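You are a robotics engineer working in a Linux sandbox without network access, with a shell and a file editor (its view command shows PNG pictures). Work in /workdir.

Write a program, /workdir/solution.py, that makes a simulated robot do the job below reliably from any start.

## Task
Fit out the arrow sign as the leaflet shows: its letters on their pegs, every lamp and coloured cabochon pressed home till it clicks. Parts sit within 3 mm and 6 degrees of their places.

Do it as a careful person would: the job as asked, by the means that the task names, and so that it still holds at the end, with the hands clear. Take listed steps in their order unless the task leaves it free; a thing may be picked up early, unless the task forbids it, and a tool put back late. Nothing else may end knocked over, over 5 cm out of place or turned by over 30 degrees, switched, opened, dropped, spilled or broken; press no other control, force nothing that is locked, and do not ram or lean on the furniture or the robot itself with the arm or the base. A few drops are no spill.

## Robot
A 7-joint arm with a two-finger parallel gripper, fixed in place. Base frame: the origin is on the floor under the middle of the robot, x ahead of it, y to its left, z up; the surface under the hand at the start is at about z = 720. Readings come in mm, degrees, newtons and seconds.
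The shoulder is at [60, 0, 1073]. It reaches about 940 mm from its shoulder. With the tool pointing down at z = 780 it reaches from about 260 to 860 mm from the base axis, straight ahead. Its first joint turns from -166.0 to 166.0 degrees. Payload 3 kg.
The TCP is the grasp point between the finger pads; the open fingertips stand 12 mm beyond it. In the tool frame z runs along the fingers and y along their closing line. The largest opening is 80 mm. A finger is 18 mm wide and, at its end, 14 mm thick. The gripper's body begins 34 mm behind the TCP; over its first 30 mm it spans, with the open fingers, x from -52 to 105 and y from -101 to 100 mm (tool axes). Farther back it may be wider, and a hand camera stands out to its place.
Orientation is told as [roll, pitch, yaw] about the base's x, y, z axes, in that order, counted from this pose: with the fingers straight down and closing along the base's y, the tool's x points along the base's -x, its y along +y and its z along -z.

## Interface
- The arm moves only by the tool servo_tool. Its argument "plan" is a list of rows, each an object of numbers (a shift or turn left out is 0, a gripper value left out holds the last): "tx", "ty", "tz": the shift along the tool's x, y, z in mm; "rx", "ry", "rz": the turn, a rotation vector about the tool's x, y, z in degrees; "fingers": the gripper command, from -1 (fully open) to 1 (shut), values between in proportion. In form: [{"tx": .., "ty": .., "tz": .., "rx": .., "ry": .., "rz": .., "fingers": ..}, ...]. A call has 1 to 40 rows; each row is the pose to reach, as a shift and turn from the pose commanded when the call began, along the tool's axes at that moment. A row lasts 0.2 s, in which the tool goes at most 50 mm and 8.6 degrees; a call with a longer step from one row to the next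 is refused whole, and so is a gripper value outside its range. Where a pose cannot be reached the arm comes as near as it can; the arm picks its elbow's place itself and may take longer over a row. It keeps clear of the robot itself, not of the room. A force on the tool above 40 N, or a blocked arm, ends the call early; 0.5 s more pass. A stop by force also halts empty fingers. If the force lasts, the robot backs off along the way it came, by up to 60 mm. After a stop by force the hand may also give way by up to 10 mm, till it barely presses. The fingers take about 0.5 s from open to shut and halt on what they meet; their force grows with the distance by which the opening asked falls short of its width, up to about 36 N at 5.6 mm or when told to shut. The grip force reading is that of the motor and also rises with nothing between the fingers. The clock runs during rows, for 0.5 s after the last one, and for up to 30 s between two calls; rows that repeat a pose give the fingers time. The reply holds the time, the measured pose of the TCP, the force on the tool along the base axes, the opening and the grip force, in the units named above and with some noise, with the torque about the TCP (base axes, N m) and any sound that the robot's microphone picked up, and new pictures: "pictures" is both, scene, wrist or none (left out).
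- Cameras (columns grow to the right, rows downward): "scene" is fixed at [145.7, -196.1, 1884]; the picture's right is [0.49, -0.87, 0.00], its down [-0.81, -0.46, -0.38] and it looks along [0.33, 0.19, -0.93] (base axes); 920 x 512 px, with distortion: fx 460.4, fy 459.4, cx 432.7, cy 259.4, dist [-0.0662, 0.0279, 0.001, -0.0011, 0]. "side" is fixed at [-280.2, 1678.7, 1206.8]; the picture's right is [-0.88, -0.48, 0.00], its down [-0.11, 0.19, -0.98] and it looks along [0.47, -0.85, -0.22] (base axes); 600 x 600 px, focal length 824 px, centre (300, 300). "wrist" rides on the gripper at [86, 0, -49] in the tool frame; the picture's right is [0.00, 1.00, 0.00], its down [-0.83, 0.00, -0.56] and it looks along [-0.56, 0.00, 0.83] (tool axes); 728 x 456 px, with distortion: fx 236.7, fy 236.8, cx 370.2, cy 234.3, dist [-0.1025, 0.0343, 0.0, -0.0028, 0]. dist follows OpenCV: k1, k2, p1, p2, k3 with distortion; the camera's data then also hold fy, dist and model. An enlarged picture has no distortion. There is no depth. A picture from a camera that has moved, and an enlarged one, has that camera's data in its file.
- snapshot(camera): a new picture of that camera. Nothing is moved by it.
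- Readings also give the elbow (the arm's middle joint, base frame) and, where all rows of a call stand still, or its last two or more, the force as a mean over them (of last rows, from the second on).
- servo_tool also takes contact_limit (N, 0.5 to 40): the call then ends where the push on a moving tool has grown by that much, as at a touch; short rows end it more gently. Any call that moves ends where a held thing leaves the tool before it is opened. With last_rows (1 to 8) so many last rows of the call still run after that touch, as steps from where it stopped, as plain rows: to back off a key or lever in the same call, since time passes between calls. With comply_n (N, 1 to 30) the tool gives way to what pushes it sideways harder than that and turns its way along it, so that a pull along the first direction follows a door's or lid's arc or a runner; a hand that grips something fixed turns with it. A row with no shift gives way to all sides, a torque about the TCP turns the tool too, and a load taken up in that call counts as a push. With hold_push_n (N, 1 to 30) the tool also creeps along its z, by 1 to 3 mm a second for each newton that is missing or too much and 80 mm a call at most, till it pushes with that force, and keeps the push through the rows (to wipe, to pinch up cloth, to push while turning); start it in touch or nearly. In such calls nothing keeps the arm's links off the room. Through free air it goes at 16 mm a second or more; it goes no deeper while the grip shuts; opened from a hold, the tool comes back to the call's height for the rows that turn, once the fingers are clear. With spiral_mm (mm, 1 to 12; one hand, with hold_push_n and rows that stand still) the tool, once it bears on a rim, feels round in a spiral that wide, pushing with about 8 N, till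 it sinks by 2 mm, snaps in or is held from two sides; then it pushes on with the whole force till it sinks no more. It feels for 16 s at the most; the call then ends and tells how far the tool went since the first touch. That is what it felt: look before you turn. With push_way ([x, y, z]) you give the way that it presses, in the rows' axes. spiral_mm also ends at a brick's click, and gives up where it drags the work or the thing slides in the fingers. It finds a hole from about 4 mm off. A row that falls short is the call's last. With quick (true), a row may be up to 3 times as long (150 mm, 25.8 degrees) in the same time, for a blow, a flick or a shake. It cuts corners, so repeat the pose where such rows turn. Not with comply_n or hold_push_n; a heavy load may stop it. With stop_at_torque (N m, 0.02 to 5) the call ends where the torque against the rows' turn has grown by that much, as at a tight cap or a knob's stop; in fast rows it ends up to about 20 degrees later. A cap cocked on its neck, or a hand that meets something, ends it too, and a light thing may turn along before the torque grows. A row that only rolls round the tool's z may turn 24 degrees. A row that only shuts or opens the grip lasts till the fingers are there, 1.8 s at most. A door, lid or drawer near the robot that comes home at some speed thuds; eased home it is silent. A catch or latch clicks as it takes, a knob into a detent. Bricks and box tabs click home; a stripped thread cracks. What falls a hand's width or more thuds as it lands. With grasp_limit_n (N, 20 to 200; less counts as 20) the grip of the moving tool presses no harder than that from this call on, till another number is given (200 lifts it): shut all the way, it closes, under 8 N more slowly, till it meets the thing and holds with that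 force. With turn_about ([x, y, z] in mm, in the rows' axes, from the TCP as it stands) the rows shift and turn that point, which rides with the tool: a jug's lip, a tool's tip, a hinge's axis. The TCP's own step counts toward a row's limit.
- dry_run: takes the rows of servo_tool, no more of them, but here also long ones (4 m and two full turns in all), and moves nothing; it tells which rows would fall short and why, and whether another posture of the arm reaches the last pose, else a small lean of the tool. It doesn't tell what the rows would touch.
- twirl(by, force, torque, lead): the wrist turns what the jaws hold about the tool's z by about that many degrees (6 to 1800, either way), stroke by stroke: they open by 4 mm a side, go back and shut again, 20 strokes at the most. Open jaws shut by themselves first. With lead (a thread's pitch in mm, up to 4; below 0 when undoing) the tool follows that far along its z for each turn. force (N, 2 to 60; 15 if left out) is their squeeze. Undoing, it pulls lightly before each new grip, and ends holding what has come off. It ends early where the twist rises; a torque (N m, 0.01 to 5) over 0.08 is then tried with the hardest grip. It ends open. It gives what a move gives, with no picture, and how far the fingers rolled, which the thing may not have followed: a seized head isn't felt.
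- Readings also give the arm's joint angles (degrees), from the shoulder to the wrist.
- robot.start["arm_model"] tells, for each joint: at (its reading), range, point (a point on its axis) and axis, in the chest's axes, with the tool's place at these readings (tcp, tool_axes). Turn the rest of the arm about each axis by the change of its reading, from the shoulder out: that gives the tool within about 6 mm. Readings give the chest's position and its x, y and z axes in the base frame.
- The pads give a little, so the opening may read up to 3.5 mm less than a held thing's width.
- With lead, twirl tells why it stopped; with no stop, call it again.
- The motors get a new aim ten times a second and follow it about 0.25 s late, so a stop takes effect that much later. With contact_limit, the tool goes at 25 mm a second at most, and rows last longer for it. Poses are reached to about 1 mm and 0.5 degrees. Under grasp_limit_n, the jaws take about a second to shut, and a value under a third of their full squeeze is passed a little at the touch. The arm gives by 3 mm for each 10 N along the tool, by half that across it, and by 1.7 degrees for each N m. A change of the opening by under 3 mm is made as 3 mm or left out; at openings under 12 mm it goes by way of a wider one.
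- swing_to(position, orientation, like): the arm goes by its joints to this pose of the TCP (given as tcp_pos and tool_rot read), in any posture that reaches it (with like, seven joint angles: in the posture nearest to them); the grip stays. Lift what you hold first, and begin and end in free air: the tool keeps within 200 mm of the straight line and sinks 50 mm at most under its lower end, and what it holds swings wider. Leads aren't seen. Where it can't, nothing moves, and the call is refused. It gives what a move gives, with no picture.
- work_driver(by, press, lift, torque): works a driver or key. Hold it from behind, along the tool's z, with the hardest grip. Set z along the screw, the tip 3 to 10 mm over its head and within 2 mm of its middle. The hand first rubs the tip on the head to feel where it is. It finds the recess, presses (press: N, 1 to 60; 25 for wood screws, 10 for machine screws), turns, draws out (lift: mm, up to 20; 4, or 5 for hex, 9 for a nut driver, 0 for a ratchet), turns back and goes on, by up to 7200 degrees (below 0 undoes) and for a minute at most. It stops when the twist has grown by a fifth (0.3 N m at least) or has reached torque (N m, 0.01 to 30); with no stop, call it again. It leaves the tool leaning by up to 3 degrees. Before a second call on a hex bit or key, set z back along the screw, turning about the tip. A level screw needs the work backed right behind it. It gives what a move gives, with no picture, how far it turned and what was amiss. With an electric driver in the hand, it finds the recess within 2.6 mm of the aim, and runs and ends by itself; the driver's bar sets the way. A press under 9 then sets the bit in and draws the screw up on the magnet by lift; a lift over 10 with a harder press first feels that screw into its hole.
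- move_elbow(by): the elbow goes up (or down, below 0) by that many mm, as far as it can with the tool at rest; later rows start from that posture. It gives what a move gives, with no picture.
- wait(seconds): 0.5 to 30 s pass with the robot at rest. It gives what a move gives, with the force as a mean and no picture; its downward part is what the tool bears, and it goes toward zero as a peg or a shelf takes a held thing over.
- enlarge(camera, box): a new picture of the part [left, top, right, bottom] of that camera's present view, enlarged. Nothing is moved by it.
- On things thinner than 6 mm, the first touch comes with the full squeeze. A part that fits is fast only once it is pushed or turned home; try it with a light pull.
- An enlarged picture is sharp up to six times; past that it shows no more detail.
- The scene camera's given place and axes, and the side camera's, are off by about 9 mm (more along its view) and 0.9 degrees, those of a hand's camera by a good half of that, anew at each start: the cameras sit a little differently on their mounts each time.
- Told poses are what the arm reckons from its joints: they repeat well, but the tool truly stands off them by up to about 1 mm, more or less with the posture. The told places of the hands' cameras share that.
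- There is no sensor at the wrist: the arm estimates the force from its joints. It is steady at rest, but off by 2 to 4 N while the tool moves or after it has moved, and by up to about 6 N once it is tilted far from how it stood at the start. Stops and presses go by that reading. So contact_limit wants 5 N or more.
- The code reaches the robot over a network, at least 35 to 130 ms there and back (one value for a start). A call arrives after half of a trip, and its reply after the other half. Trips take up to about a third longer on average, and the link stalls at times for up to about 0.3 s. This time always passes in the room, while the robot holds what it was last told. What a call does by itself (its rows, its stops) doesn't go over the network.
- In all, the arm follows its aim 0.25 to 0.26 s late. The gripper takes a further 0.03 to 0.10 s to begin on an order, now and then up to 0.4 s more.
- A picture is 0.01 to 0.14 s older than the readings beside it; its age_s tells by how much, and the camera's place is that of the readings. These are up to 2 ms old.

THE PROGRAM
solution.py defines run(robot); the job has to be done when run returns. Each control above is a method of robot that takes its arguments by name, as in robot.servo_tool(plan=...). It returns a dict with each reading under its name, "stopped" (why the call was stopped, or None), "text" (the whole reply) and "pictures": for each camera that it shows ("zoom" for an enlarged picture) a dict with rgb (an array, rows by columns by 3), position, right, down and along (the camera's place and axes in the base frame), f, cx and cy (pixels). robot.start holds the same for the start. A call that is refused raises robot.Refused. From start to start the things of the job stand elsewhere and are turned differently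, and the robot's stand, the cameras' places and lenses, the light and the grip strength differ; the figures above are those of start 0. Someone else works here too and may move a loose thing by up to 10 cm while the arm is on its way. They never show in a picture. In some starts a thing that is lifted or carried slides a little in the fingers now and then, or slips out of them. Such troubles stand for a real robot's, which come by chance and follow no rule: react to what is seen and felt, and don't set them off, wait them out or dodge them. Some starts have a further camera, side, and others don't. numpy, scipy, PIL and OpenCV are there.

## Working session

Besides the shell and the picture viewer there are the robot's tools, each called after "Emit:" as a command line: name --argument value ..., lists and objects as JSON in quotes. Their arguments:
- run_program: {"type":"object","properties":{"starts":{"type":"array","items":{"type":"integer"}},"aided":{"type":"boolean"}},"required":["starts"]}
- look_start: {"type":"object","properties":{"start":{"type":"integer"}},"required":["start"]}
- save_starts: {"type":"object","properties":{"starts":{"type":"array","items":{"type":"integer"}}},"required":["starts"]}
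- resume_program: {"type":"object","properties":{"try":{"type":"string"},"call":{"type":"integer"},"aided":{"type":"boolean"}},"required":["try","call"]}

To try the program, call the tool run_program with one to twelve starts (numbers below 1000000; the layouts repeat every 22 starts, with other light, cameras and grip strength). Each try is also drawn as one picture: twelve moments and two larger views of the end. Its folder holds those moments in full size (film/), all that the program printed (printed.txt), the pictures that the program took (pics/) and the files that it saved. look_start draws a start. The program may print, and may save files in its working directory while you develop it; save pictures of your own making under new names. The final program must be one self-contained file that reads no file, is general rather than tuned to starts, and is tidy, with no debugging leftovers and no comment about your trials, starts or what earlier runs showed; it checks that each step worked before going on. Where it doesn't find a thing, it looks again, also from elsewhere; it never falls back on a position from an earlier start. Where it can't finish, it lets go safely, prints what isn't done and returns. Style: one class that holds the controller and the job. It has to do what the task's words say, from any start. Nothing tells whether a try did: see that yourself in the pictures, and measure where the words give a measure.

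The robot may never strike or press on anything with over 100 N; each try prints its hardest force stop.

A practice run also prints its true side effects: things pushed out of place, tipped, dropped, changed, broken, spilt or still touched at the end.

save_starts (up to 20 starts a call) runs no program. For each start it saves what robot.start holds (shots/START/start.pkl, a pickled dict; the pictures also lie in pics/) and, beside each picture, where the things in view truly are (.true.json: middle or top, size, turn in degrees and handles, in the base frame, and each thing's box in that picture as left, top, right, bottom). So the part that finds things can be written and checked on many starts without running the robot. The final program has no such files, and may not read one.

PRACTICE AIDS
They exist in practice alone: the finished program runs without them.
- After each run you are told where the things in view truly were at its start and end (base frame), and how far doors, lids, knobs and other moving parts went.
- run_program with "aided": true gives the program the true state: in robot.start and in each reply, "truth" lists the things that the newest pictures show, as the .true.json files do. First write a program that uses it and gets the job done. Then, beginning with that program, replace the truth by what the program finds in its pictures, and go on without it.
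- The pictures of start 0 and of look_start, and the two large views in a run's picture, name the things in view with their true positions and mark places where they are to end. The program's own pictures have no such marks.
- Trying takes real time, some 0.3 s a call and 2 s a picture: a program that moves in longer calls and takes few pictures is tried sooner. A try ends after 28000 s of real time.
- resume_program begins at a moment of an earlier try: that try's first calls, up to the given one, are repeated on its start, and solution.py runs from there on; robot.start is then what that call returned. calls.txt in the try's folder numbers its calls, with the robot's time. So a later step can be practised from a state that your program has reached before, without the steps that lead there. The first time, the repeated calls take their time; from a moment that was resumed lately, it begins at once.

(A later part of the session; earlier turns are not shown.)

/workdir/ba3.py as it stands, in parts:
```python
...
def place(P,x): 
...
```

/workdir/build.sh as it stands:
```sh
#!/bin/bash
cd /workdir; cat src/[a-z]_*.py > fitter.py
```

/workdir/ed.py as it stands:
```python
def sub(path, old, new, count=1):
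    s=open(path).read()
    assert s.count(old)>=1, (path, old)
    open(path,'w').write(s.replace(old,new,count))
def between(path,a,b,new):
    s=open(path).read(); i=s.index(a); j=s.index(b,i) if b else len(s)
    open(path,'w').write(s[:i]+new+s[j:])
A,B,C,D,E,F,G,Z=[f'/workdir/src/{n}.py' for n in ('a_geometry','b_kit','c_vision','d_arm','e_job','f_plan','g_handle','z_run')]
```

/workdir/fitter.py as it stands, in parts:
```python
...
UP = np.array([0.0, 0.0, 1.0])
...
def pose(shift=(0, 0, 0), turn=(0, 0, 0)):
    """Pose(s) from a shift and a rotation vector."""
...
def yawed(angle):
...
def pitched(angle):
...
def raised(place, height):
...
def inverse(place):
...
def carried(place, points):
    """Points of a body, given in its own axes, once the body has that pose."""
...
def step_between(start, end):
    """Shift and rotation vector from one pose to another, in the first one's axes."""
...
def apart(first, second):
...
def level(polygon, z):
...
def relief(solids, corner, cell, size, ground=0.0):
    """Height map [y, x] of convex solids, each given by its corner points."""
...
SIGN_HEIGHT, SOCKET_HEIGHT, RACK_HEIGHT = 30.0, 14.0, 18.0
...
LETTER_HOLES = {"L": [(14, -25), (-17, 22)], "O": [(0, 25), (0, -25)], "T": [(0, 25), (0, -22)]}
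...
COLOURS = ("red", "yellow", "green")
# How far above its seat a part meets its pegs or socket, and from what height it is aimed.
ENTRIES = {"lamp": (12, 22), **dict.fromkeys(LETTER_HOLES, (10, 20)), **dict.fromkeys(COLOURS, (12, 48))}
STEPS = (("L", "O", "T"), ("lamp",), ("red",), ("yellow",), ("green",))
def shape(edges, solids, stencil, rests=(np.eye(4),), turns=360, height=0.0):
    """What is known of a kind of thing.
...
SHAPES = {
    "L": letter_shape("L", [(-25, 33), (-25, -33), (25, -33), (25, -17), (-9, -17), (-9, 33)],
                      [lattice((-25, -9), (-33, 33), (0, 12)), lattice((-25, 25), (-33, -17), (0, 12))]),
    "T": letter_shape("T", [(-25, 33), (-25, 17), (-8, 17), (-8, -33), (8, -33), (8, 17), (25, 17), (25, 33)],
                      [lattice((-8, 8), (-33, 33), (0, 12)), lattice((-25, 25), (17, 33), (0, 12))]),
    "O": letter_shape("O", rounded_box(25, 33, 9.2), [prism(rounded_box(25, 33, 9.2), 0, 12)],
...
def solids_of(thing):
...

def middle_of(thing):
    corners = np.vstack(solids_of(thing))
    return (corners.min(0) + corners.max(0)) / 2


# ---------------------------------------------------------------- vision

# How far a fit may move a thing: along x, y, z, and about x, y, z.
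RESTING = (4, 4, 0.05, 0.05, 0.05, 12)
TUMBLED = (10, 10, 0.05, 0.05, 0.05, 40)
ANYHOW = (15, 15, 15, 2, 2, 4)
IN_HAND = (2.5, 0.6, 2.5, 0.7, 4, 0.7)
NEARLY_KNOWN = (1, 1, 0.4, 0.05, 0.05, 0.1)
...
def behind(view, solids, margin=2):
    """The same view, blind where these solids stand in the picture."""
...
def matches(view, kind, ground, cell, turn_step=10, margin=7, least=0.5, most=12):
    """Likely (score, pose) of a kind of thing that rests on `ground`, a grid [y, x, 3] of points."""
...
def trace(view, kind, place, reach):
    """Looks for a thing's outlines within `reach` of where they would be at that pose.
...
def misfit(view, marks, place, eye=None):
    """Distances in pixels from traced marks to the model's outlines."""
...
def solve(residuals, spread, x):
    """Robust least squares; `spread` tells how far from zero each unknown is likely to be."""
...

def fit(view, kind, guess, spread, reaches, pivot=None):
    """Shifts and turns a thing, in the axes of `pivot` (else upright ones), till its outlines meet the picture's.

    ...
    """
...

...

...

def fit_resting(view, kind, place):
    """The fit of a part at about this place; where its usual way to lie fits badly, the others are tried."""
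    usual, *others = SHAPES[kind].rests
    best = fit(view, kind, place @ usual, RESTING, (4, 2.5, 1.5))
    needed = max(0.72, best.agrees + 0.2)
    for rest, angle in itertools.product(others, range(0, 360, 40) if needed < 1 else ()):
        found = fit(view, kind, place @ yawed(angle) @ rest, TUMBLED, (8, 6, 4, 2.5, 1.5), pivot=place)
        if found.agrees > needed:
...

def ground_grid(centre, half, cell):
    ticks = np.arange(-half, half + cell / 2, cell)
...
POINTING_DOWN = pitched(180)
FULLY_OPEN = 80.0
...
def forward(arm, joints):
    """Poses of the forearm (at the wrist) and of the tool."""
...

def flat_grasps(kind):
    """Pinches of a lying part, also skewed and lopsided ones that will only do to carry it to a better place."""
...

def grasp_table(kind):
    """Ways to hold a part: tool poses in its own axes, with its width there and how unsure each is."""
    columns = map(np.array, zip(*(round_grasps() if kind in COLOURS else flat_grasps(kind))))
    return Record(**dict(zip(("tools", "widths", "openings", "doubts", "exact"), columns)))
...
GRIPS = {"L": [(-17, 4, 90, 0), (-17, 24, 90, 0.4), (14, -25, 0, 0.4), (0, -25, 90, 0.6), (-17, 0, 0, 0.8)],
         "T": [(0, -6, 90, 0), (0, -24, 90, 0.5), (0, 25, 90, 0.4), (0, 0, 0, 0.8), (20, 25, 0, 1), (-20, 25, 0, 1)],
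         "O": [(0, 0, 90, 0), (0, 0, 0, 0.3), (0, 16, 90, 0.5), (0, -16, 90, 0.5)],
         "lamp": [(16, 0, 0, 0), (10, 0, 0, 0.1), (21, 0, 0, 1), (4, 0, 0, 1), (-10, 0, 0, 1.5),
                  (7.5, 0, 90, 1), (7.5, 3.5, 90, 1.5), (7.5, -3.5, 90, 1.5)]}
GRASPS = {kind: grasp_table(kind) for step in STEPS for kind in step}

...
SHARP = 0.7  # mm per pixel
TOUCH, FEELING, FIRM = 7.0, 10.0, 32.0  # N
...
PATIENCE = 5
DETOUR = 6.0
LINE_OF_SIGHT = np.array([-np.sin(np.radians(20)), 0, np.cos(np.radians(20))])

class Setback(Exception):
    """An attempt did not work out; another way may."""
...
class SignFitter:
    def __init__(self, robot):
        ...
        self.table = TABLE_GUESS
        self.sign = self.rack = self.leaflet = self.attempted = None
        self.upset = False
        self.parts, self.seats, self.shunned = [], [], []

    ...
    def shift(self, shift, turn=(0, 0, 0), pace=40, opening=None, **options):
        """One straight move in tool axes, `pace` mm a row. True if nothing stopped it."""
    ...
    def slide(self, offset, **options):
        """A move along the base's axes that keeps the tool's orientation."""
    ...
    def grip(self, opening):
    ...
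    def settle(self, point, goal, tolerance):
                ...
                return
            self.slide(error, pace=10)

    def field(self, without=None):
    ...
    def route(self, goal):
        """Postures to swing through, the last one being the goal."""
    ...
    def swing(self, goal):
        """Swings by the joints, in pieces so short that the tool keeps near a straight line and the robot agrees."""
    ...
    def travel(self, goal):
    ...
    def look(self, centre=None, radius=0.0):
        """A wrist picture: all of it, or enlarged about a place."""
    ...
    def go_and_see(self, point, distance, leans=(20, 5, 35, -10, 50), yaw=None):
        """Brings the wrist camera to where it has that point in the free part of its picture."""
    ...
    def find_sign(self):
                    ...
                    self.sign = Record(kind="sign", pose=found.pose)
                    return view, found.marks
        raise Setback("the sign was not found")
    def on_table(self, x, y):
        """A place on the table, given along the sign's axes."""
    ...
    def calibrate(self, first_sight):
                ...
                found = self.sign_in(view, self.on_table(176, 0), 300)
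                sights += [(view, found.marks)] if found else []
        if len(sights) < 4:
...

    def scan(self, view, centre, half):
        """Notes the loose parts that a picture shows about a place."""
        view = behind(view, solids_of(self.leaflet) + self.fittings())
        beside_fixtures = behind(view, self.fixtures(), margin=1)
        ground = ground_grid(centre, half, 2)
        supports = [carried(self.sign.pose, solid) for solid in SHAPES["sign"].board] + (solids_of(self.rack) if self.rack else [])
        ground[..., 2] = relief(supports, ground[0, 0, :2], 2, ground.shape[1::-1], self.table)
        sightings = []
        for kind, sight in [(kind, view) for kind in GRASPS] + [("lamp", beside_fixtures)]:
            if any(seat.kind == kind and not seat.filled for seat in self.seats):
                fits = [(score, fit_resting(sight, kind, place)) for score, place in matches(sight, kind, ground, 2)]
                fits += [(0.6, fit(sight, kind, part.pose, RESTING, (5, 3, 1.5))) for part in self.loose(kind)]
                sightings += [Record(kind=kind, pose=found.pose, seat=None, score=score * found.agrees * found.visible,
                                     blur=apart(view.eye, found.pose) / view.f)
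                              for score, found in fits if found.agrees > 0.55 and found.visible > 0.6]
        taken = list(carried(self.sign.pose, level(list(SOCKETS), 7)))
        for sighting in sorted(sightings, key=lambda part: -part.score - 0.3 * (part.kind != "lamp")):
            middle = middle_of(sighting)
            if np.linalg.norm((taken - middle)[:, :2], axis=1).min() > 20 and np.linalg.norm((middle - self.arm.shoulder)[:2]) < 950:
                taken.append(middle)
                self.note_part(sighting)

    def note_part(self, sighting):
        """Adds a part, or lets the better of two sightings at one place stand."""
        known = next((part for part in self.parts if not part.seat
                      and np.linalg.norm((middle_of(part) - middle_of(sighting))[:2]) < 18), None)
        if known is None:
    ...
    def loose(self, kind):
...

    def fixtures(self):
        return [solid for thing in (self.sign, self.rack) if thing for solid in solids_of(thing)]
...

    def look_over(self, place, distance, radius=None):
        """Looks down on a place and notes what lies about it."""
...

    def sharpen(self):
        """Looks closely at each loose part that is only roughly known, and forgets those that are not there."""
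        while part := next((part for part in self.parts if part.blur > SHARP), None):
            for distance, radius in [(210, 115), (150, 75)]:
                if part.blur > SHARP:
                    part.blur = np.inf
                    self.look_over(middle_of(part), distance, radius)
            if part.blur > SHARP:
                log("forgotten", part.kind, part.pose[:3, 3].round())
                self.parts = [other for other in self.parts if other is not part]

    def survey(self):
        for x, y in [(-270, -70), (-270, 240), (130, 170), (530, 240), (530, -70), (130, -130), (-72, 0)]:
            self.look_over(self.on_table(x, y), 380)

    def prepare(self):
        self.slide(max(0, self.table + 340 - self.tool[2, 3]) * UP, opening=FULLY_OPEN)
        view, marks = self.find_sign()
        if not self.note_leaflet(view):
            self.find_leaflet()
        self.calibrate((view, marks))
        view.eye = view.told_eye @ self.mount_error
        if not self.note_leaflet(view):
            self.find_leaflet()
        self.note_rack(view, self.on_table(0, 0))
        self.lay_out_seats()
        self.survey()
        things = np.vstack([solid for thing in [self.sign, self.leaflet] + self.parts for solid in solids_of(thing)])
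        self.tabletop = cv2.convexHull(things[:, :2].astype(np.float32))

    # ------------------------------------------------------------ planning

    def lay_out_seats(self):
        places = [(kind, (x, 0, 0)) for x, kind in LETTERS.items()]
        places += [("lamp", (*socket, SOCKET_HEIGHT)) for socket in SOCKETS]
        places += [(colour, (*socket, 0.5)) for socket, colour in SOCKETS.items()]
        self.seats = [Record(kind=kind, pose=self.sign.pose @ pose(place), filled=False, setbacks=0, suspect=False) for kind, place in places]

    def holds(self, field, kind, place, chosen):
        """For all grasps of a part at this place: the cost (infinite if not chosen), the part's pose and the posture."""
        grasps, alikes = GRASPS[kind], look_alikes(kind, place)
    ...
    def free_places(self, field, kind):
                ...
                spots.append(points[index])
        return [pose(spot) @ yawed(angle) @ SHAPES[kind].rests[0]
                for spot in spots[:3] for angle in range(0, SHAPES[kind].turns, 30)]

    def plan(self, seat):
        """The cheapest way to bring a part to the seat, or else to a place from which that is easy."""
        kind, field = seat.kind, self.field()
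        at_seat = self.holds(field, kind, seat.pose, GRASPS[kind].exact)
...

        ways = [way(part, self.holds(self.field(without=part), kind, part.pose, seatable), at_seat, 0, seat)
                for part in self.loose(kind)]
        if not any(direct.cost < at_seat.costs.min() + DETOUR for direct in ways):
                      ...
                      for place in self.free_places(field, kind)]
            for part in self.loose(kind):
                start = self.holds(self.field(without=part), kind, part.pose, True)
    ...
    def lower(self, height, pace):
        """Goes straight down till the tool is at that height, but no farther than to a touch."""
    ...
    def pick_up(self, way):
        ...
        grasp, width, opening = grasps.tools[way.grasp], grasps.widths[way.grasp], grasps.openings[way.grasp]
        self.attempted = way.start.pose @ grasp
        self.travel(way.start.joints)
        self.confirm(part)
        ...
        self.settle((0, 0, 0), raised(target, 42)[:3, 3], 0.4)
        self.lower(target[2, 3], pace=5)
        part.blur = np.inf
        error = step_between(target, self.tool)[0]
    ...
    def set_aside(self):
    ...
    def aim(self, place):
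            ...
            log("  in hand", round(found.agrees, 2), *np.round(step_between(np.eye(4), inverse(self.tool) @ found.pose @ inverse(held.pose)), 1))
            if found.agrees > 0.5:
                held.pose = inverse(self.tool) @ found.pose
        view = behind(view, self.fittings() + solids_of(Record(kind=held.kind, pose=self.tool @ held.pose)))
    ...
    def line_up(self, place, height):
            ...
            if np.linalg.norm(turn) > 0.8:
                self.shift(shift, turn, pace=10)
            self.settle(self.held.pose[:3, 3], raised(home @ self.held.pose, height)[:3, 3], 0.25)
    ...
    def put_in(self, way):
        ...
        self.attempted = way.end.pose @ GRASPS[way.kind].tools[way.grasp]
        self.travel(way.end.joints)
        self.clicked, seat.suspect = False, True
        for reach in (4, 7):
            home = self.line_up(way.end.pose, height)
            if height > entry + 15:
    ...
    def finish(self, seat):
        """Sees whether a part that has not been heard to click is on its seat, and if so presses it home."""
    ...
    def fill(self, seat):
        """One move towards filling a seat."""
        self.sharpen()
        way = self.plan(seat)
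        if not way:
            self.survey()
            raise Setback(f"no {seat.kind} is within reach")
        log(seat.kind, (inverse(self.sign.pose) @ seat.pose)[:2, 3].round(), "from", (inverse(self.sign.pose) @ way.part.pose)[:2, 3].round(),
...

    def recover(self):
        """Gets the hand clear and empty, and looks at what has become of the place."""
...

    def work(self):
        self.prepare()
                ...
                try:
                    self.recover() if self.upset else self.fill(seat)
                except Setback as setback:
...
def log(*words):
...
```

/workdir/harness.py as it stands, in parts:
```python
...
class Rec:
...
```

```bash
cd /workdir && cp -r src src_v2 && cp fitter.py fitter_v2.py && python - <<'E'
from ed import *
# ---- vision: several views, propped parts
sub(C,"ANYHOW = (15, 15, 15, 2, 2, 4)\n","PROPPED = (12, 12, 12, 25, 25, 25)\nANYHOW = (15, 15, 15, 2, 2, 4)\n")
between(C,"def fit(view, kind","def ground_grid",'''def fit(views, kind, guess, spread, reaches, pivot=None):
    """Shifts and turns a thing, in the axes of `pivot` (else upright ones), till its outlines meet the pictures'.

    Gives its pose, the share of the visible outline that agrees, the share that is visible, and the marks.
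    """
    pivot = pose(guess[:3, 3]) if pivot is None else pivot
    local = inverse(pivot) @ guess

    def placed(x):
        return pivot @ pose(x[:3], x[3:]) @ local

    def traced(x, reach):
        marks, in_sight, total = zip(*(trace(view, kind, placed(x), reach) for view in views))
        return marks, sum(in_sight), sum(total)

    def misfits(x):
        return np.concatenate([misfit(view, rows, placed(x)) for view, rows in zip(views, marks)])

    x = np.zeros(6)
    for reach in reaches:
        marks, in_sight, total = traced(x, reach)
        if sum(map(len, marks)) < 8:
            return Record(pose=guess, agrees=0.0, visible=in_sight / total, marks=marks)
        x = solve(misfits, np.array(spread, float), x)
    marks, in_sight, total = traced(x, reaches[-1])
    tolerance = max(0.8, 0.45 * views[0].f / apart(views[0].eye, guess))
    agreeing = np.sum(np.abs(misfits(x)) < tolerance)
    return Record(pose=placed(x), agrees=agreeing / max(in_sight, 1), visible=in_sight / total, marks=marks)


def best_of(fits):
    return max(fits, key=lambda found: found.agrees * found.visible ** 0.5)


def fit_resting(view, kind, place):
    """The fit of a part at about this place; where its usual way to lie fits badly, the others are tried."""
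    usual, *others = SHAPES[kind].rests
    best = fit([view], kind, place @ usual, RESTING, (4, 2.5, 1.5))
    needed = max(0.72, best.agrees + 0.2)
    for rest, angle in itertools.product(others, range(0, 360, 40) if needed < 1 else ()):
        found = fit([view], kind, place @ yawed(angle) @ rest, TUMBLED, (8, 6, 4, 2.5, 1.5), pivot=place)
        if found.agrees > needed:
            best, needed = found, found.agrees
    return best


def fit_propped(views, kind, guess):
    """The fit of a part that may lie on or against other things, at any height and tilt."""
    def attempt(place, tilt=0, way=0):
        middle = pose(middle_of(Record(kind=kind, pose=place)))
        tipped = middle @ yawed(way) @ pitched(tilt) @ yawed(-way) @ inverse(middle) @ place
        return fit(views, kind, tipped, PROPPED, (10, 6, 4, 2.5, 1.5), pivot=middle)

    best = best_of(attempt(raised(guess, height)) for height in (0, 10, 20, 30))
    tilts = (45, 90, 140) if kind in COLOURS else (25,)
    best = best_of([best] + [attempt(best.pose, tilt, way) for tilt in tilts for way in range(0, 360, 45)])
    best = best_of([best, attempt(best.pose)])
    if kind not in LETTER_HOLES:
        x, y, z = best.pose[:3, 2]
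        best.pose = pose(best.pose[:3, 3]) @ yawed(np.degrees(np.arctan2(y, x))) @ pitched(np.degrees(np.arccos(z)))
    return best


''')
sub(C,"TUMBLED = (10, 10","ROLLED = (10, 10"); sub(C,"rest, TUMBLED,","rest, ROLLED,")
# ---- grasps
between(D,"def flat_grasps","def grasp_table",'''def pinch(footprint, pads):
    """The width of a footprint between pads at that pose, and how far aside its middle is."""
    along, across, _ = carried(inverse(pads), footprint).T
    low, high = np.percentile(across[np.abs(along) < 9.5], (0, 100))
    return high - low - 0.5, (low + high) / 2


def footprint_of(kind, rest):
    filled = relief([carried(rest, solid) for solid in SHAPES[kind].solids], (-50, -50), 0.5, (201, 201))
    return level(np.argwhere(filled > 0)[:, ::-1] * 0.5 - 50, 0)


def flat_grasps(kind):
    """Pinches of a lying part, also skewed and lopsided ones that will only do to carry it to a better place."""
    rest = SHAPES[kind].rests[0]
    footprint = footprint_of(kind, rest)
    variants = [(skew, 0) for skew in (0, -12, 12, -24, 24, -36, 36)] + [(0, -2.7), (0, 2.7)]
    for (x, y, yaw, doubt), (skew, offset) in itertools.product(GRIPS[kind], variants):
        pads = pose((x, y, 0)) @ yawed(yaw + skew)
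        (width, aside), awry = pinch(footprint, pads), (skew / 24) ** 2 + abs(offset)
        for flip, lean in itertools.product((0, 180), range(-40, 56, 10 if awry else 5)):
            height = 1.8 + 12 * np.cos(np.radians(lean)) + 9 * abs(np.sin(np.radians(lean)))
            tool = pads @ pose((0, aside + offset, height)) @ yawed(flip) @ POINTING_DOWN @ pitched(lean)
            exact = doubt < 1 and not awry
            yield inverse(rest) @ tool, width, width + (9 if exact else 7), doubt + awry, exact


def round_grasps(kind):
    """Grips round a cabochon's ribs, the farther from its dome the surer, and ones that will only do to carry it.

    These stop short of its middle, to gain reach, or take it askew as it lies on its side.
    """
    for lean, flip, (height, short) in itertools.product(range(-175, 181, 5), (0, 180), CABOCHON_GRIPS):
        tool = yawed(flip) @ pose((np.sign(lean) * short, 0, height)) @ POINTING_DOWN @ pitched(lean)
        if not short or 30 <= abs(lean) <= 55:
            yield tool, 43.5, 52.5, (short / 7) ** 2 + ((height - 19) / 4.5) ** 2, not short
    on_side = SHAPES[kind].rests[1]
    footprint = footprint_of(kind, on_side)
    for skew in range(0, 360, 15):
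        width, aside = pinch(footprint, yawed(skew))
        for lean, height, offset in itertools.product(range(-30, 46, 15), (18, 27), (0, -2.7, 2.7)):
            tool = yawed(skew) @ pose((0, aside + offset, height)) @ POINTING_DOWN @ pitched(lean)
            doubt = 1 + 3 * abs(np.sin(np.radians(skew))) + abs(offset) + (height - 18) / 4
            yield inverse(on_side) @ tool, width, width + 7, doubt, False


''')
sub(D,"round_grasps() if","round_grasps(kind) if")
sub(D,"GRASPS = {kind","# The height of the pads' middle on a cabochon, and how far short of its axis it is.\nCABOCHON_GRIPS = [(19, 0), (22.5, 0), (26, 0), (22.5, 7), (22.5, 13)]\nGRASPS = {kind")
sub(B,"dict.fromkeys(COLOURS, (12, 48))","dict.fromkeys(COLOURS, (12, 58))")
# ---- plan
sub(F,'''        return [pose(spot) @ yawed(angle) @ SHAPES[kind].rests[0]
                for spot in spots[:3] for angle in range(0, SHAPES[kind].turns, 30)]''','''        usual, *others = SHAPES[kind].rests
        ways_to_lie = [yawed(angle) @ usual for angle in range(0, SHAPES[kind].turns, 30)]
        ways_to_lie += [yawed(angle) @ rest for rest in others for angle in range(0, 360, 30)]
        return [pose(spot) @ rest for spot in spots[:3] for rest in ways_to_lie]''')
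E
grep -n "fit(" src/e_job.py src/g_handle.py | cut -c1-170
```

```text
src/e_job.py:189:        fits = [fit(view, "sign", place @ SHAPES["sign"].rests[0], ANYHOW, (12, 8, 4, 2))
src/e_job.py:231:            return np.concatenate([misfit(view, marks, sign, view.told_eye @ mount_error) for view, marks in sights])
src/e_job.py:259:            found = fit(view, "rack", place @ SHAPES["rack"].rests[0], RESTING, (8, 4, 2))
src/e_job.py:276:                fits += [(0.6, fit(sight, kind, part.pose, RESTING, (5, 3, 1.5))) for part in self.loose(kind)]
src/g_handle.py:33:            found = fit(sight, part.kind, part.pose, RESTING, (2.5, 1.5))
src/g_handle.py:97:            found = fit(view, held.kind, self.tool @ held.pose, IN_HAND, (6, 4, 2.5, 1.5), pivot=self.tool)
src/g_handle.py:102:        sign = fit(view, "sign", self.sign.pose, NEARLY_KNOWN, (2.5, 1.5), pivot=pose(place[:3, 3]))
src/g_handle.py:186:                found = fit(view, seat.kind, seat.pose, ON_SEAT, (4, 2.5, 1.5))
```

```bash
cd /workdir && python - <<'E'
from ed import *
sub(E,'fit(view, "sign"','fit([view], "sign"'); sub(E,'fit(view, "rack"','fit([view], "rack"')
sub(E,"return view, found.marks","return view, found.marks[0]"); sub(E,"[(view, found.marks)] if","[(view, found.marks[0])] if")
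sub(G,'fit(view, "sign"','fit([view], "sign"'); sub(G,'fit(view, seat.kind','fit([view], seat.kind')
sub(E,"self.sign = self.rack = self.leaflet = self.attempted = None","self.sign = self.rack = self.leaflet = self.tabletop = None\n        self.attempted = self.source = None")
sub(E,"self.parts, self.seats, self.shunned = [], [], []","self.parts, self.hints, self.seats, self.shunned = [], [], [], []")
sub(E,"            self.slide(error, pace=10)\n","            self.slide(error, pace=10, contact_limit=TOUCH)\n")
sub(E,"LINE_OF_SIGHT =","SURVEY = [(-270, -70), (-270, 240), (130, 170), (530, 240), (530, -70), (130, -130), (-72, 0)]\nLINE_OF_SIGHT =")
between(E,"    def scan(self","    def note_part",'''    def scan(self, view, centre, half):
        """Notes the loose parts that a picture shows about a place; unclear or raised ones only as hints."""
        view = behind(view, solids_of(self.leaflet))
        ground = ground_grid(centre, half, 2)
        supports = [carried(self.sign.pose, solid) for solid in SHAPES["sign"].board] + (solids_of(self.rack) if self.rack else [])
        ground[..., 2] = relief(supports, ground[0, 0, :2], 2, ground.shape[1::-1], self.table)
        sightings = []
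        for kind, fixtures in [(kind, []) for kind in GRASPS] + [("lamp", self.fixtures())]:
            if self.open_seats(kind):
                sight = behind(behind(view, self.fittings(kind)), fixtures, margin=1)
                fits = [(score, fit_resting(sight, kind, place)) for score, place in matches(sight, kind, ground, 2)]
                fits += [(0.6, fit([sight], kind, part.pose, RESTING, (5, 3, 1.5))) for part in self.loose(kind)]
                for score, found in fits:
                    sighting = Record(kind=kind, pose=found.pose, seat=None, score=score * found.agrees * found.visible,
                                      blur=apart(view.eye, found.pose) / view.f)
                    is_clear = found.agrees > 0.55 and found.visible > 0.6 and not self.is_raised(sighting)
                    (sightings if is_clear else self.hints).append(sighting)
        taken = []
        for sighting in sorted(sightings, key=lambda part: -part.score - 0.3 * (part.kind != "lamp")):
            if not is_near(sighting, taken) and np.linalg.norm((middle_of(sighting) - self.arm.shoulder)[:2]) < 950:
                taken.append(sighting)
                self.note_part(sighting)

''')
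sub(E,'''        known = next((part for part in self.parts if not part.seat
                      and np.linalg.norm((middle_of(part) - middle_of(sighting))[:2]) < 18), None)''','''        known = next((part for part in self.parts if not part.seat and is_near(sighting, [part])), None)''')
sub(B,"def middle_of(thing):\n    corners = np.vstack(solids_of(thing))\n    return (corners.min(0) + corners.max(0)) / 2\n",'''def middle_of(thing):
    corners = np.vstack(solids_of(thing))
    return (corners.min(0) + corners.max(0)) / 2


def is_near(thing, others):
    return any(np.linalg.norm((middle_of(thing) - middle_of(other))[:2]) < 19 for other in others)
''')
between(E,"    def fixtures(self)","    def look_over",'''    def open_seats(self, kind):
        return [seat for seat in self.seats if seat.kind == kind and not seat.filled]

    def is_missing(self, kind):
        return len(self.loose(kind)) < len(self.open_seats(kind))

    def is_raised(self, part):
        return middle_of(part)[2] > self.table + SIGN_HEIGHT

    def fixtures(self):
        return [solid for thing in (self.sign, self.rack) if thing for solid in solids_of(thing)]

    def fittings(self, kind=None):
        """The solids of the seated parts that could be mistaken for this kind."""
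        return [solid for part in self.parts if part.seat and (kind not in COLOURS or part.kind == kind)
                for solid in solids_of(part)]

''')
between(E,"    def sharpen(self)","    def prepare",'''    def sharpen(self):
        """Looks closely at each loose part that is only roughly known; one that doesn't show becomes a hint."""
        while part := next((part for part in self.parts if part.blur > SHARP), None):
            for distance, radius in [(210, 115), (150, 75)]:
                if part.blur > SHARP:
                    part.blur = np.inf
                    self.look_over(middle_of(part), distance, radius)
            if part.blur > SHARP:
                log("forgotten", part.kind, part.pose[:3, 3].round())
                self.parts = [other for other in self.parts if other is not part]
                self.hints.append(part)

    def inspect(self, hint):
        """Looks from three sides for a part that may be propped up or tilted, and notes it if it is there."""
        middle, views = middle_of(hint), []
        for yaw in (0, 120, 240):
            if self.go_and_see(middle, 190, (0, -10, 10, 40, 50), yaw):
                views.append(behind(self.look(middle, 75), self.fittings(hint.kind) + solids_of(self.leaflet)))
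        found = fit_propped(views, hint.kind, hint.pose) if len(views) > 1 else None
        if found:
            log("  inspected", hint.kind, round(found.agrees, 2), round(found.visible, 2),
                (inverse(self.sign.pose) @ found.pose)[:3, 3].round(1), (inverse(self.sign.pose) @ found.pose)[:3, 2].round(2))
        if found and found.agrees > 0.55 and found.visible > 0.35:
            self.note_part(Record(kind=hint.kind, pose=found.pose, seat=None, score=2, blur=0))

    def search(self, kind, places):
        """Looks over these places, and all others while a part is missing; last it follows up the hints."""
        self.hints = []
        for place in places:
            self.look_over(place, 280, 190)
        self.sharpen()
        for x, y in SURVEY:
            if self.is_missing(kind):
                self.look_over(self.on_table(x, y), 380)
                self.sharpen()
        tried = []
        for hint in sorted(self.hints, key=lambda part: -part.score):
            if hint.kind == kind and self.is_missing(kind) and len(tried) < 6 and not is_near(hint, tried + self.loose(kind)):
                tried.append(hint)
                self.inspect(hint)

''')
sub(E,"        self.survey()\n        things","        for x, y in SURVEY:\n            self.look_over(self.on_table(x, y), 380)\n        things")
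# ---- plan
sub(F,'''    def plan(self, seat):
        """The cheapest way to bring a part to the seat, or else to a place from which that is easy."""
        kind, field = seat.kind, self.field()''','''    def plan(self, seat, parts):
        """The cheapest way to bring one of these parts to the seat, or else to a place from which that is easy."""
        kind, field = seat.kind, self.field(without=parts[0] if len(parts) == 1 else None)''')
sub(F,"at_seat, 0, seat)\n                for part in self.loose(kind)]","at_seat, 0, seat)\n                for part in parts]")
sub(F,"            for part in self.loose(kind):","            for part in parts:")
# ---- handling
sub(G,"self.fittings())\n        for sight in (view, behind(view, self.fixtures())):\n            found = fit(sight, part.kind","self.fittings(part.kind))\n        for sight in (view, behind(view, self.fixtures())):\n            found = fit([sight], part.kind")
sub(G,"        self.attempted = way.start.pose @ grasp\n","        self.attempted, self.source = way.start.pose @ grasp, middle_of(part)\n")
sub(G,"        self.lower(target[2, 3], pace=5)\n        part.blur","        if self.lower(target[2, 3] + 4.5, pace=5):\n            self.lower(target[2, 3], pace=1.5)\n        part.blur")
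sub(G,'''            found = fit(view, held.kind, self.tool @ held.pose, IN_HAND, (6, 4, 2.5, 1.5), pivot=self.tool)
''','''            fits = [fit([view], held.kind, self.tool @ pose(slid) @ held.pose, IN_HAND, (6, 4, 2.5, 1.5), self.tool)
                    for slid in (SLIDES if held.kind in COLOURS else SLIDES[:2])]
            found = fits[0] if fits[0].agrees > 0.6 else best_of(fits)
''')
sub(E,"SURVEY =","SLIDES = [(0, 0, 0), (0, 0, 7), (0, 0, 14), (0, 0, 21), (-7, 0, 6), (7, 0, 6), (-12, 0, 12), (12, 0, 12)]\nSURVEY =")
sub(G,"self.shift(shift, turn, pace=10)","self.shift(shift, turn, pace=10, contact_limit=TOUCH)")
sub(G,"        self.travel(way.end.joints)\n        self.clicked, seat.suspect = False, True\n","        self.clicked, seat.suspect = False, True\n        self.travel(way.end.joints)\n")
sub(G,'''        way = self.plan(seat)
        if not way:
            self.survey()
''','''        in_the_way = [part for part in self.loose(seat.kind) if self.is_raised(part)][:1]
        way = in_the_way and self.plan(seat, in_the_way) or self.plan(seat, self.loose(seat.kind))
        if not way:
''')
between(G,"    def recover(self)","    def work",'''    def recover(self, kind):
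        """Gets the hand clear and empty, and looks at what has become of the parts."""
        places = [np.r_[self.tool[:2, 3], self.table]]
        if self.source is not None and np.linalg.norm(self.source - self.tool[:3, 3]) > 200:
            places.append(self.source)
        if self.attempted is not None:
            self.shunned.append(self.attempted)
        self.attempted = None
        if self.tool[2, 3] < self.table + 140:
            self.slide((self.table + 140 - self.tool[2, 3]) * UP, pace=20)
        if self.held:
            self.set_aside()
        self.grip(FULLY_OPEN)
        for seat in self.seats:
            if seat.suspect and not seat.filled:
                self.finish(seat)
        for part in [part for part in self.parts if np.isinf(part.blur)]:
            self.inspect(part)
        self.search(kind, places)
        self.upset = False

''')
sub(G,"self.recover() if","self.recover(seat.kind) if")
between(G,"    def work(self)",None,'''    def complete(self, step):
        seats = [seat for seat in self.seats if seat.kind in step]
        while not all(seat.filled for seat in seats):
            seat = min((seat for seat in seats if not seat.filled), key=lambda seat: int(seat.setbacks))
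            if seat.setbacks >= PATIENCE:
                raise Setback(f"a {seat.kind} could not be fitted")
            try:
                self.recover(step) if self.upset else self.fill(seat)
            except Setback as setback:
                log("SETBACK", setback)
                seat.setbacks += 1
                self.upset = True

    def work(self):
        self.prepare()
        for step in STEPS:
            self.complete(step)
        self.go_and_see(self.on_table(176, 0), 350)
''')
sub(G,"def recover(self, kind):","def recover(self, kinds):"); sub(G,"self.search(kind, places)","self.search(kinds, places)")
between(E,"    def search(self","    def prepare",'''    def search(self, kinds, places):
        """Looks over these places, and all others while a part is missing; last it follows up the hints."""
        self.hints = []
        for place in places:
            self.look_over(place, 280, 190)
        self.sharpen()
        for x, y in SURVEY:
            if any(map(self.is_missing, kinds)):
                self.look_over(self.on_table(x, y), 380)
                self.sharpen()
        tried = []
        for hint in sorted(self.hints, key=lambda part: -part.score):
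            known = [part for part in tried + self.parts if part.kind == hint.kind]
            if hint.kind in kinds and self.is_missing(hint.kind) and len(tried) < 6 and not is_near(hint, known):
                tried.append(hint)
                self.inspect(hint)

''')
E
./build.sh && cat > t_state.py <<'E'
import sys,pickle,time
import fitter; from fitter import *
for run in sys.argv[1:]:
    j=SignFitter.__new__(SignFitter); vars(j).update(pickle.load(open(run+'/state.pkl','rb')))
    seat=next(s for s in j.seats if not s.filled)
    t=time.time(); way=j.plan(seat,j.loose(seat.kind))
    if not way: print(run,'none'); continue
    g=GRASPS[seat.kind]
    print(run,seat.kind,'cost %.1f'%way.cost,'direct' if way.seat else 'detour',g.doubts[way.grasp],g.exact[way.grasp],way.end.pose[:3,2].round(2),way.end.pose[:3,3].round(),'%.1fs'%(time.time()-t),len(g.tools))
E
python t_state.py runs/022_start{58,61,63}
```

```text
runs/022_start58 green cost 11.2 detour 3.121320343559643 False [ 0.87 -0.5   0.  ] [ 431. -339.  743.] 4.8s 1344
runs/022_start61 red cost 7.8 detour 0.0 True [1. 0. 0.] [628. 175. 742.] 4.4s 1344
runs/022_start63 yellow cost 0.6 direct 0.0 True [-0. -0.  1.] [502. 383. 752.] 2.9s 1344
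```

```bash
cd /workdir && sed -i 's/seat=next(s for s in j.seats if not s.filled)/seat=next(s for st in STEPS for s in j.seats if not s.filled and s.kind in st)/' t_state.py && python t_state.py runs/022_start63; grep -n 'in hand 0\.[0-4]' runs/020_*/log.txt runs/022_*/log.txt | cut -c1-120
cat > t_inhand.py <<'E'
from t_hand import *
ims=[]
for a in sys.argv[1:]:
    run,i,kind=a.split(':'); r,j=job_of('runs/'+run); v,rgb=state_at(r,j,int(i))
    g=GRASPS[kind]; P=j.tool@inverse(g.tools); seats=[s for s in j.seats if s.kind==kind]
    ok=np.isclose(np.linalg.norm(g.tools[:,:3,3]-(0,0,26),axis=1),0)
    T=P[np.argmin(np.linalg.norm(P[:,:3,2]-UP,axis=1)+9*~ok)]
    fits=[fit([v],kind,j.tool@pose(s)@inverse(j.tool)@T,IN_HAND,(6,4,2.5,1.5),j.tool) for s in SLIDES]
    b=best_of(fits); print(a,[round(float(f.agrees),2) for f in fits],np.round(step_between(np.eye(4),inverse(j.tool)@b.pose@inverse(inverse(j.tool)@T)),1).tolist())
    ims.append(overlay(v,rgb,kind,b.pose,b.marks[0],130,1.5 if 0 else 2))
mont(ims,'v/a.png',4,0.6,labels=sys.argv[1:])
E
```

```text
runs/022_start63 red cost 6.8 detour 0.0 True [0.5  0.87 0.  ] [139. 531. 743.] 6.6s 1344
runs/020_start44/log.txt:125:500   in hand 0.4 [ 1.3 -0.  -0. ] [ 0.  -0.4 -0. ]
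runs/020_start48/log.txt:124:486   in hand 0.47 [-1.5  1.   2.1] [-0.3 -0.7 -0. ]
runs/022_start61/log.txt:96:411   in hand 0.17 [0.5 0.1 1.2] [-0.1  0.8 -0. ]
runs/022_start61/log.txt:105:437   in hand 0.11 [0.1 0.1 1.1] [-0.1 -0.1  0. ]
runs/022_start61/log.txt:108:448   in hand 0.12 [0.6 0.3 0.5] [-0.2  0.8 -0. ]
```

```bash
cd /workdir && python t_inhand.py 020_start44:500:red 020_start48:486:red 022_start61:411:red 022_start61:437:red
```

```text
020_start44:500:red [0.63, 0.51, 0.17, 0.14, 0.41, 0.21, 0.26, 0.0] [[-0.1, 0.1, 1.3], [0.0, 0.2, 0.0]]
020_start48:486:red [0.48, 0.38, 0.04, 0.02, 0.25, 0.22, 0.31, 0.02] [[-0.8, 0.9, 1.7], [-0.4, -0.8, -0.0]]
022_start61:411:red [0.16, 0.23, 0.38, 0.75, 0.05, 0.2, 0.01, 0.15] [[-2.1, 0.4, 20.0], [-0.4, -1.6, -0.0]]
022_start61:437:red [0.12, 0.16, 0.68, 0.62, 0.22, 0.18, 0.17, 0.15] [[-2.0, 0.1, 18.7], [-0.1, -3.0, -0.0]]
```

View /workdir/v/a.png

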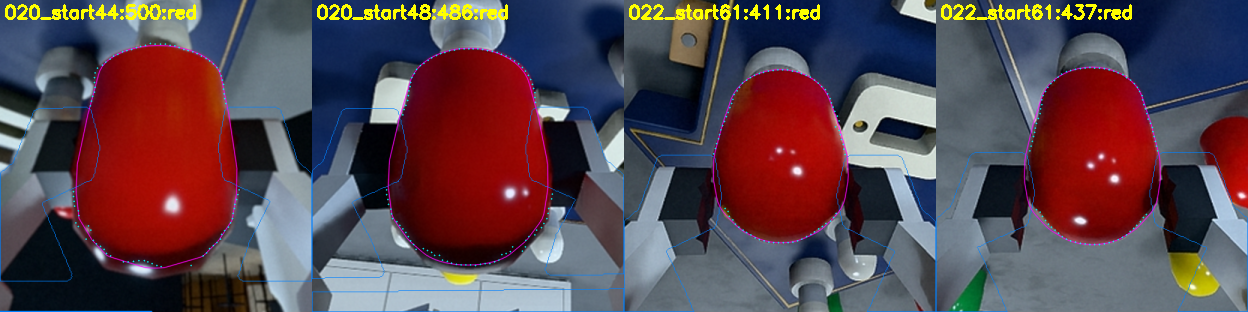

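```bash
cd /workdir && python - <<'E'
from ed import *
sub(G,"            if found.agrees > 0.5:\n                held.pose","            if found.agrees > 0.42:\n                held.pose")
E
./build.sh && cat > dev_drop.py <<'E'
import sys,time,traceback,resource
sys.path.insert(0,'/workdir')
from harness import Rec
import fitter, numpy as np
from fitter import *
P={'lamp':0.12,'L':0.25,'O':0.25,'T':0.25,'red':0.55,'yellow':0.55,'green':0.55}
class Dropper(SignFitter):
    armed=False
    def fill(s,seat):
        s.armed=not hasattr(seat,'dropped') and s.rng.random()<P[seat.kind]; seat.dropped=True
        try: super().fill(seat)
        finally: s.armed=False
    def travel(s,goal):
        if s.held and s.armed:
            s.armed=False; u=0 if s.rng.random()<0.25 else s.rng.uniform(0.1,1)
            stop=s.route(goal)[0]; end=forward(s.arm,stop)[1][:3,3]
            if u: s.swing(s.joints+u*(stop-s.joints))
            d=(end-s.tool[:3,3])*(1,1,0); d*=min(1,s.rng.uniform(20,90)/np.linalg.norm(d))
            kind,s.held=s.held.kind,None
            fitter.log('DROP',kind,'u %.2f'%u,(inverse(s.sign.pose)@s.tool)[:3,3].round())
            s.slide(d,pace=max(5,np.linalg.norm(d)/3),opening=s.width+6); s.grip(0)
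            raise Setback('injected')
        super().travel(goal)
    def complete(s,step):
        while True:
            try: return super().complete(step)
            except Setback as e:
                seat=min((x for x in s.seats if x.kind in step and not x.filled),key=lambda x:int(x.setbacks))
                fitter.log('GAVE UP',seat.kind,[(p.kind,(inverse(s.sign.pose)@p.pose)[:3,3].round().tolist()) for p in s.loose(seat.kind)])
                import pickle; pickle.dump({k:v for k,v in vars(s).items() if k!='robot'},open(f'state{s.robot.n}.pkl','wb'))
                seat.filled=True; s.gave+=1
def run(robot):
    f=open('log.txt','w'); r=Rec(robot)
    fitter.log=lambda *a:print(r.n,*a,file=f,flush=True)
    t=time.time(); j=Dropper(r); j.gave=0; j.rng=np.random.default_rng(int(r.start['pictures']['scene']['rgb'].sum())+SEED)
    try: j.work()
    except Exception: print(traceback.format_exc()[-400:])
    finally: r.save(state=dict(sign=j.sign,rack=j.rack,leaflet=j.leaflet,parts=j.parts,mount=j.mount_error))
    print('filled',sum(s.filled for s in j.seats)-j.gave,'real %.0f cpu %.0f mem %.0f'%(time.time()-t,time.process_time(),resource.getrusage(0).ru_maxrss/1e3))
SEED=0
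E
cp dev_drop.py solution.py; python -m pyflakes fitter.py 2>/dev/null | head; python t_survey.py 0 2>&1 | tail -3
```

```text
    'maxdiff',max(min([apart(p.pose,q.pose) for q in old if q.kind==p.kind]+[99]) for p in sharp).round(1),flush=True)
              ^^^^^^^^^^^^^^^^^^^^^^^^^^^^^^^^^^^^^^^^^^^^^^^^^^^^^^^^^^^^^^^^^^^^^^^^^^^^^^^^^^^^^^^^^
AttributeError: 'int' object has no attribute 'round'
```

```bash
cd /workdir && cat t_survey.py; ls runs | head -20 | tr '\n' ' '
```

```text
from t_plan import *
for n in map(int,sys.argv[1:]):
    r,j=job_of(RUNS[n]); old=r.d['state']['parts']; t=time.time(); k=0
    vs=list(views_of(r,j))
    for i,v,rgb in vs[5:]:
        c=v.eye[:3,3]+v.eye[:3,2]*0; 
        d=(r.d['log'][i][1]['box']); full=d[2]-d[0]>700
        T=j.tool; 
        rep=[x for x in r.d['log'][:i] if not isinstance(x[2],str) and 'tcp_pos' in x[2]][-1][2]; j.read(rep)
        ray=j.tool[:3,:3]@LINE_OF_SIGHT; c=v.eye[:3,3]+ray*(j.table-v.eye[2,3])/ray[2]
        j.scan(v,c,342 if full else 150)
    sharp=j.parts
    print(n,'%.0fs'%(time.time()-t),len(vs),'sharp',{k:sum(p.kind==k for p in sharp) for k in GRASPS}.values(),'rough',[(p.kind,round(p.score,2)) for p in j.parts if p.score<0.35],'lying',sum(p.kind in COLOURS and p.pose[2,2]<.5 for p in j.parts),
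      'maxdiff',max(min([apart(p.pose,q.pose) for q in old if q.kind==p.kind]+[99]) for p in sharp).round(1),flush=True)
003_start3 004_start0 005_start0 006_start0 007_start0 008_start0 009_start0 010_start0 010_start21 011_start0 011_start21 012_start1 012_start10 012_start2 012_start3 012_start4 012_start5 012_start6 012_start7 012_start8 
```

```bash
cd /workdir && sed -i 's/\[99\]/[np.float64(99)]/' t_survey.py && python t_survey.py 0 3 21 2>&1 | tail -3
```

```text
0 21s 11 sharp dict_values([1, 2, 1, 8, 3, 3, 2]) rough [] lying 0 maxdiff 99.0
3 28s 14 sharp dict_values([1, 2, 1, 8, 3, 3, 2]) rough [] lying 0 maxdiff 2.3
21 25s 14 sharp dict_values([1, 2, 1, 8, 3, 3, 2]) rough [] lying 0 maxdiff 60.3
```

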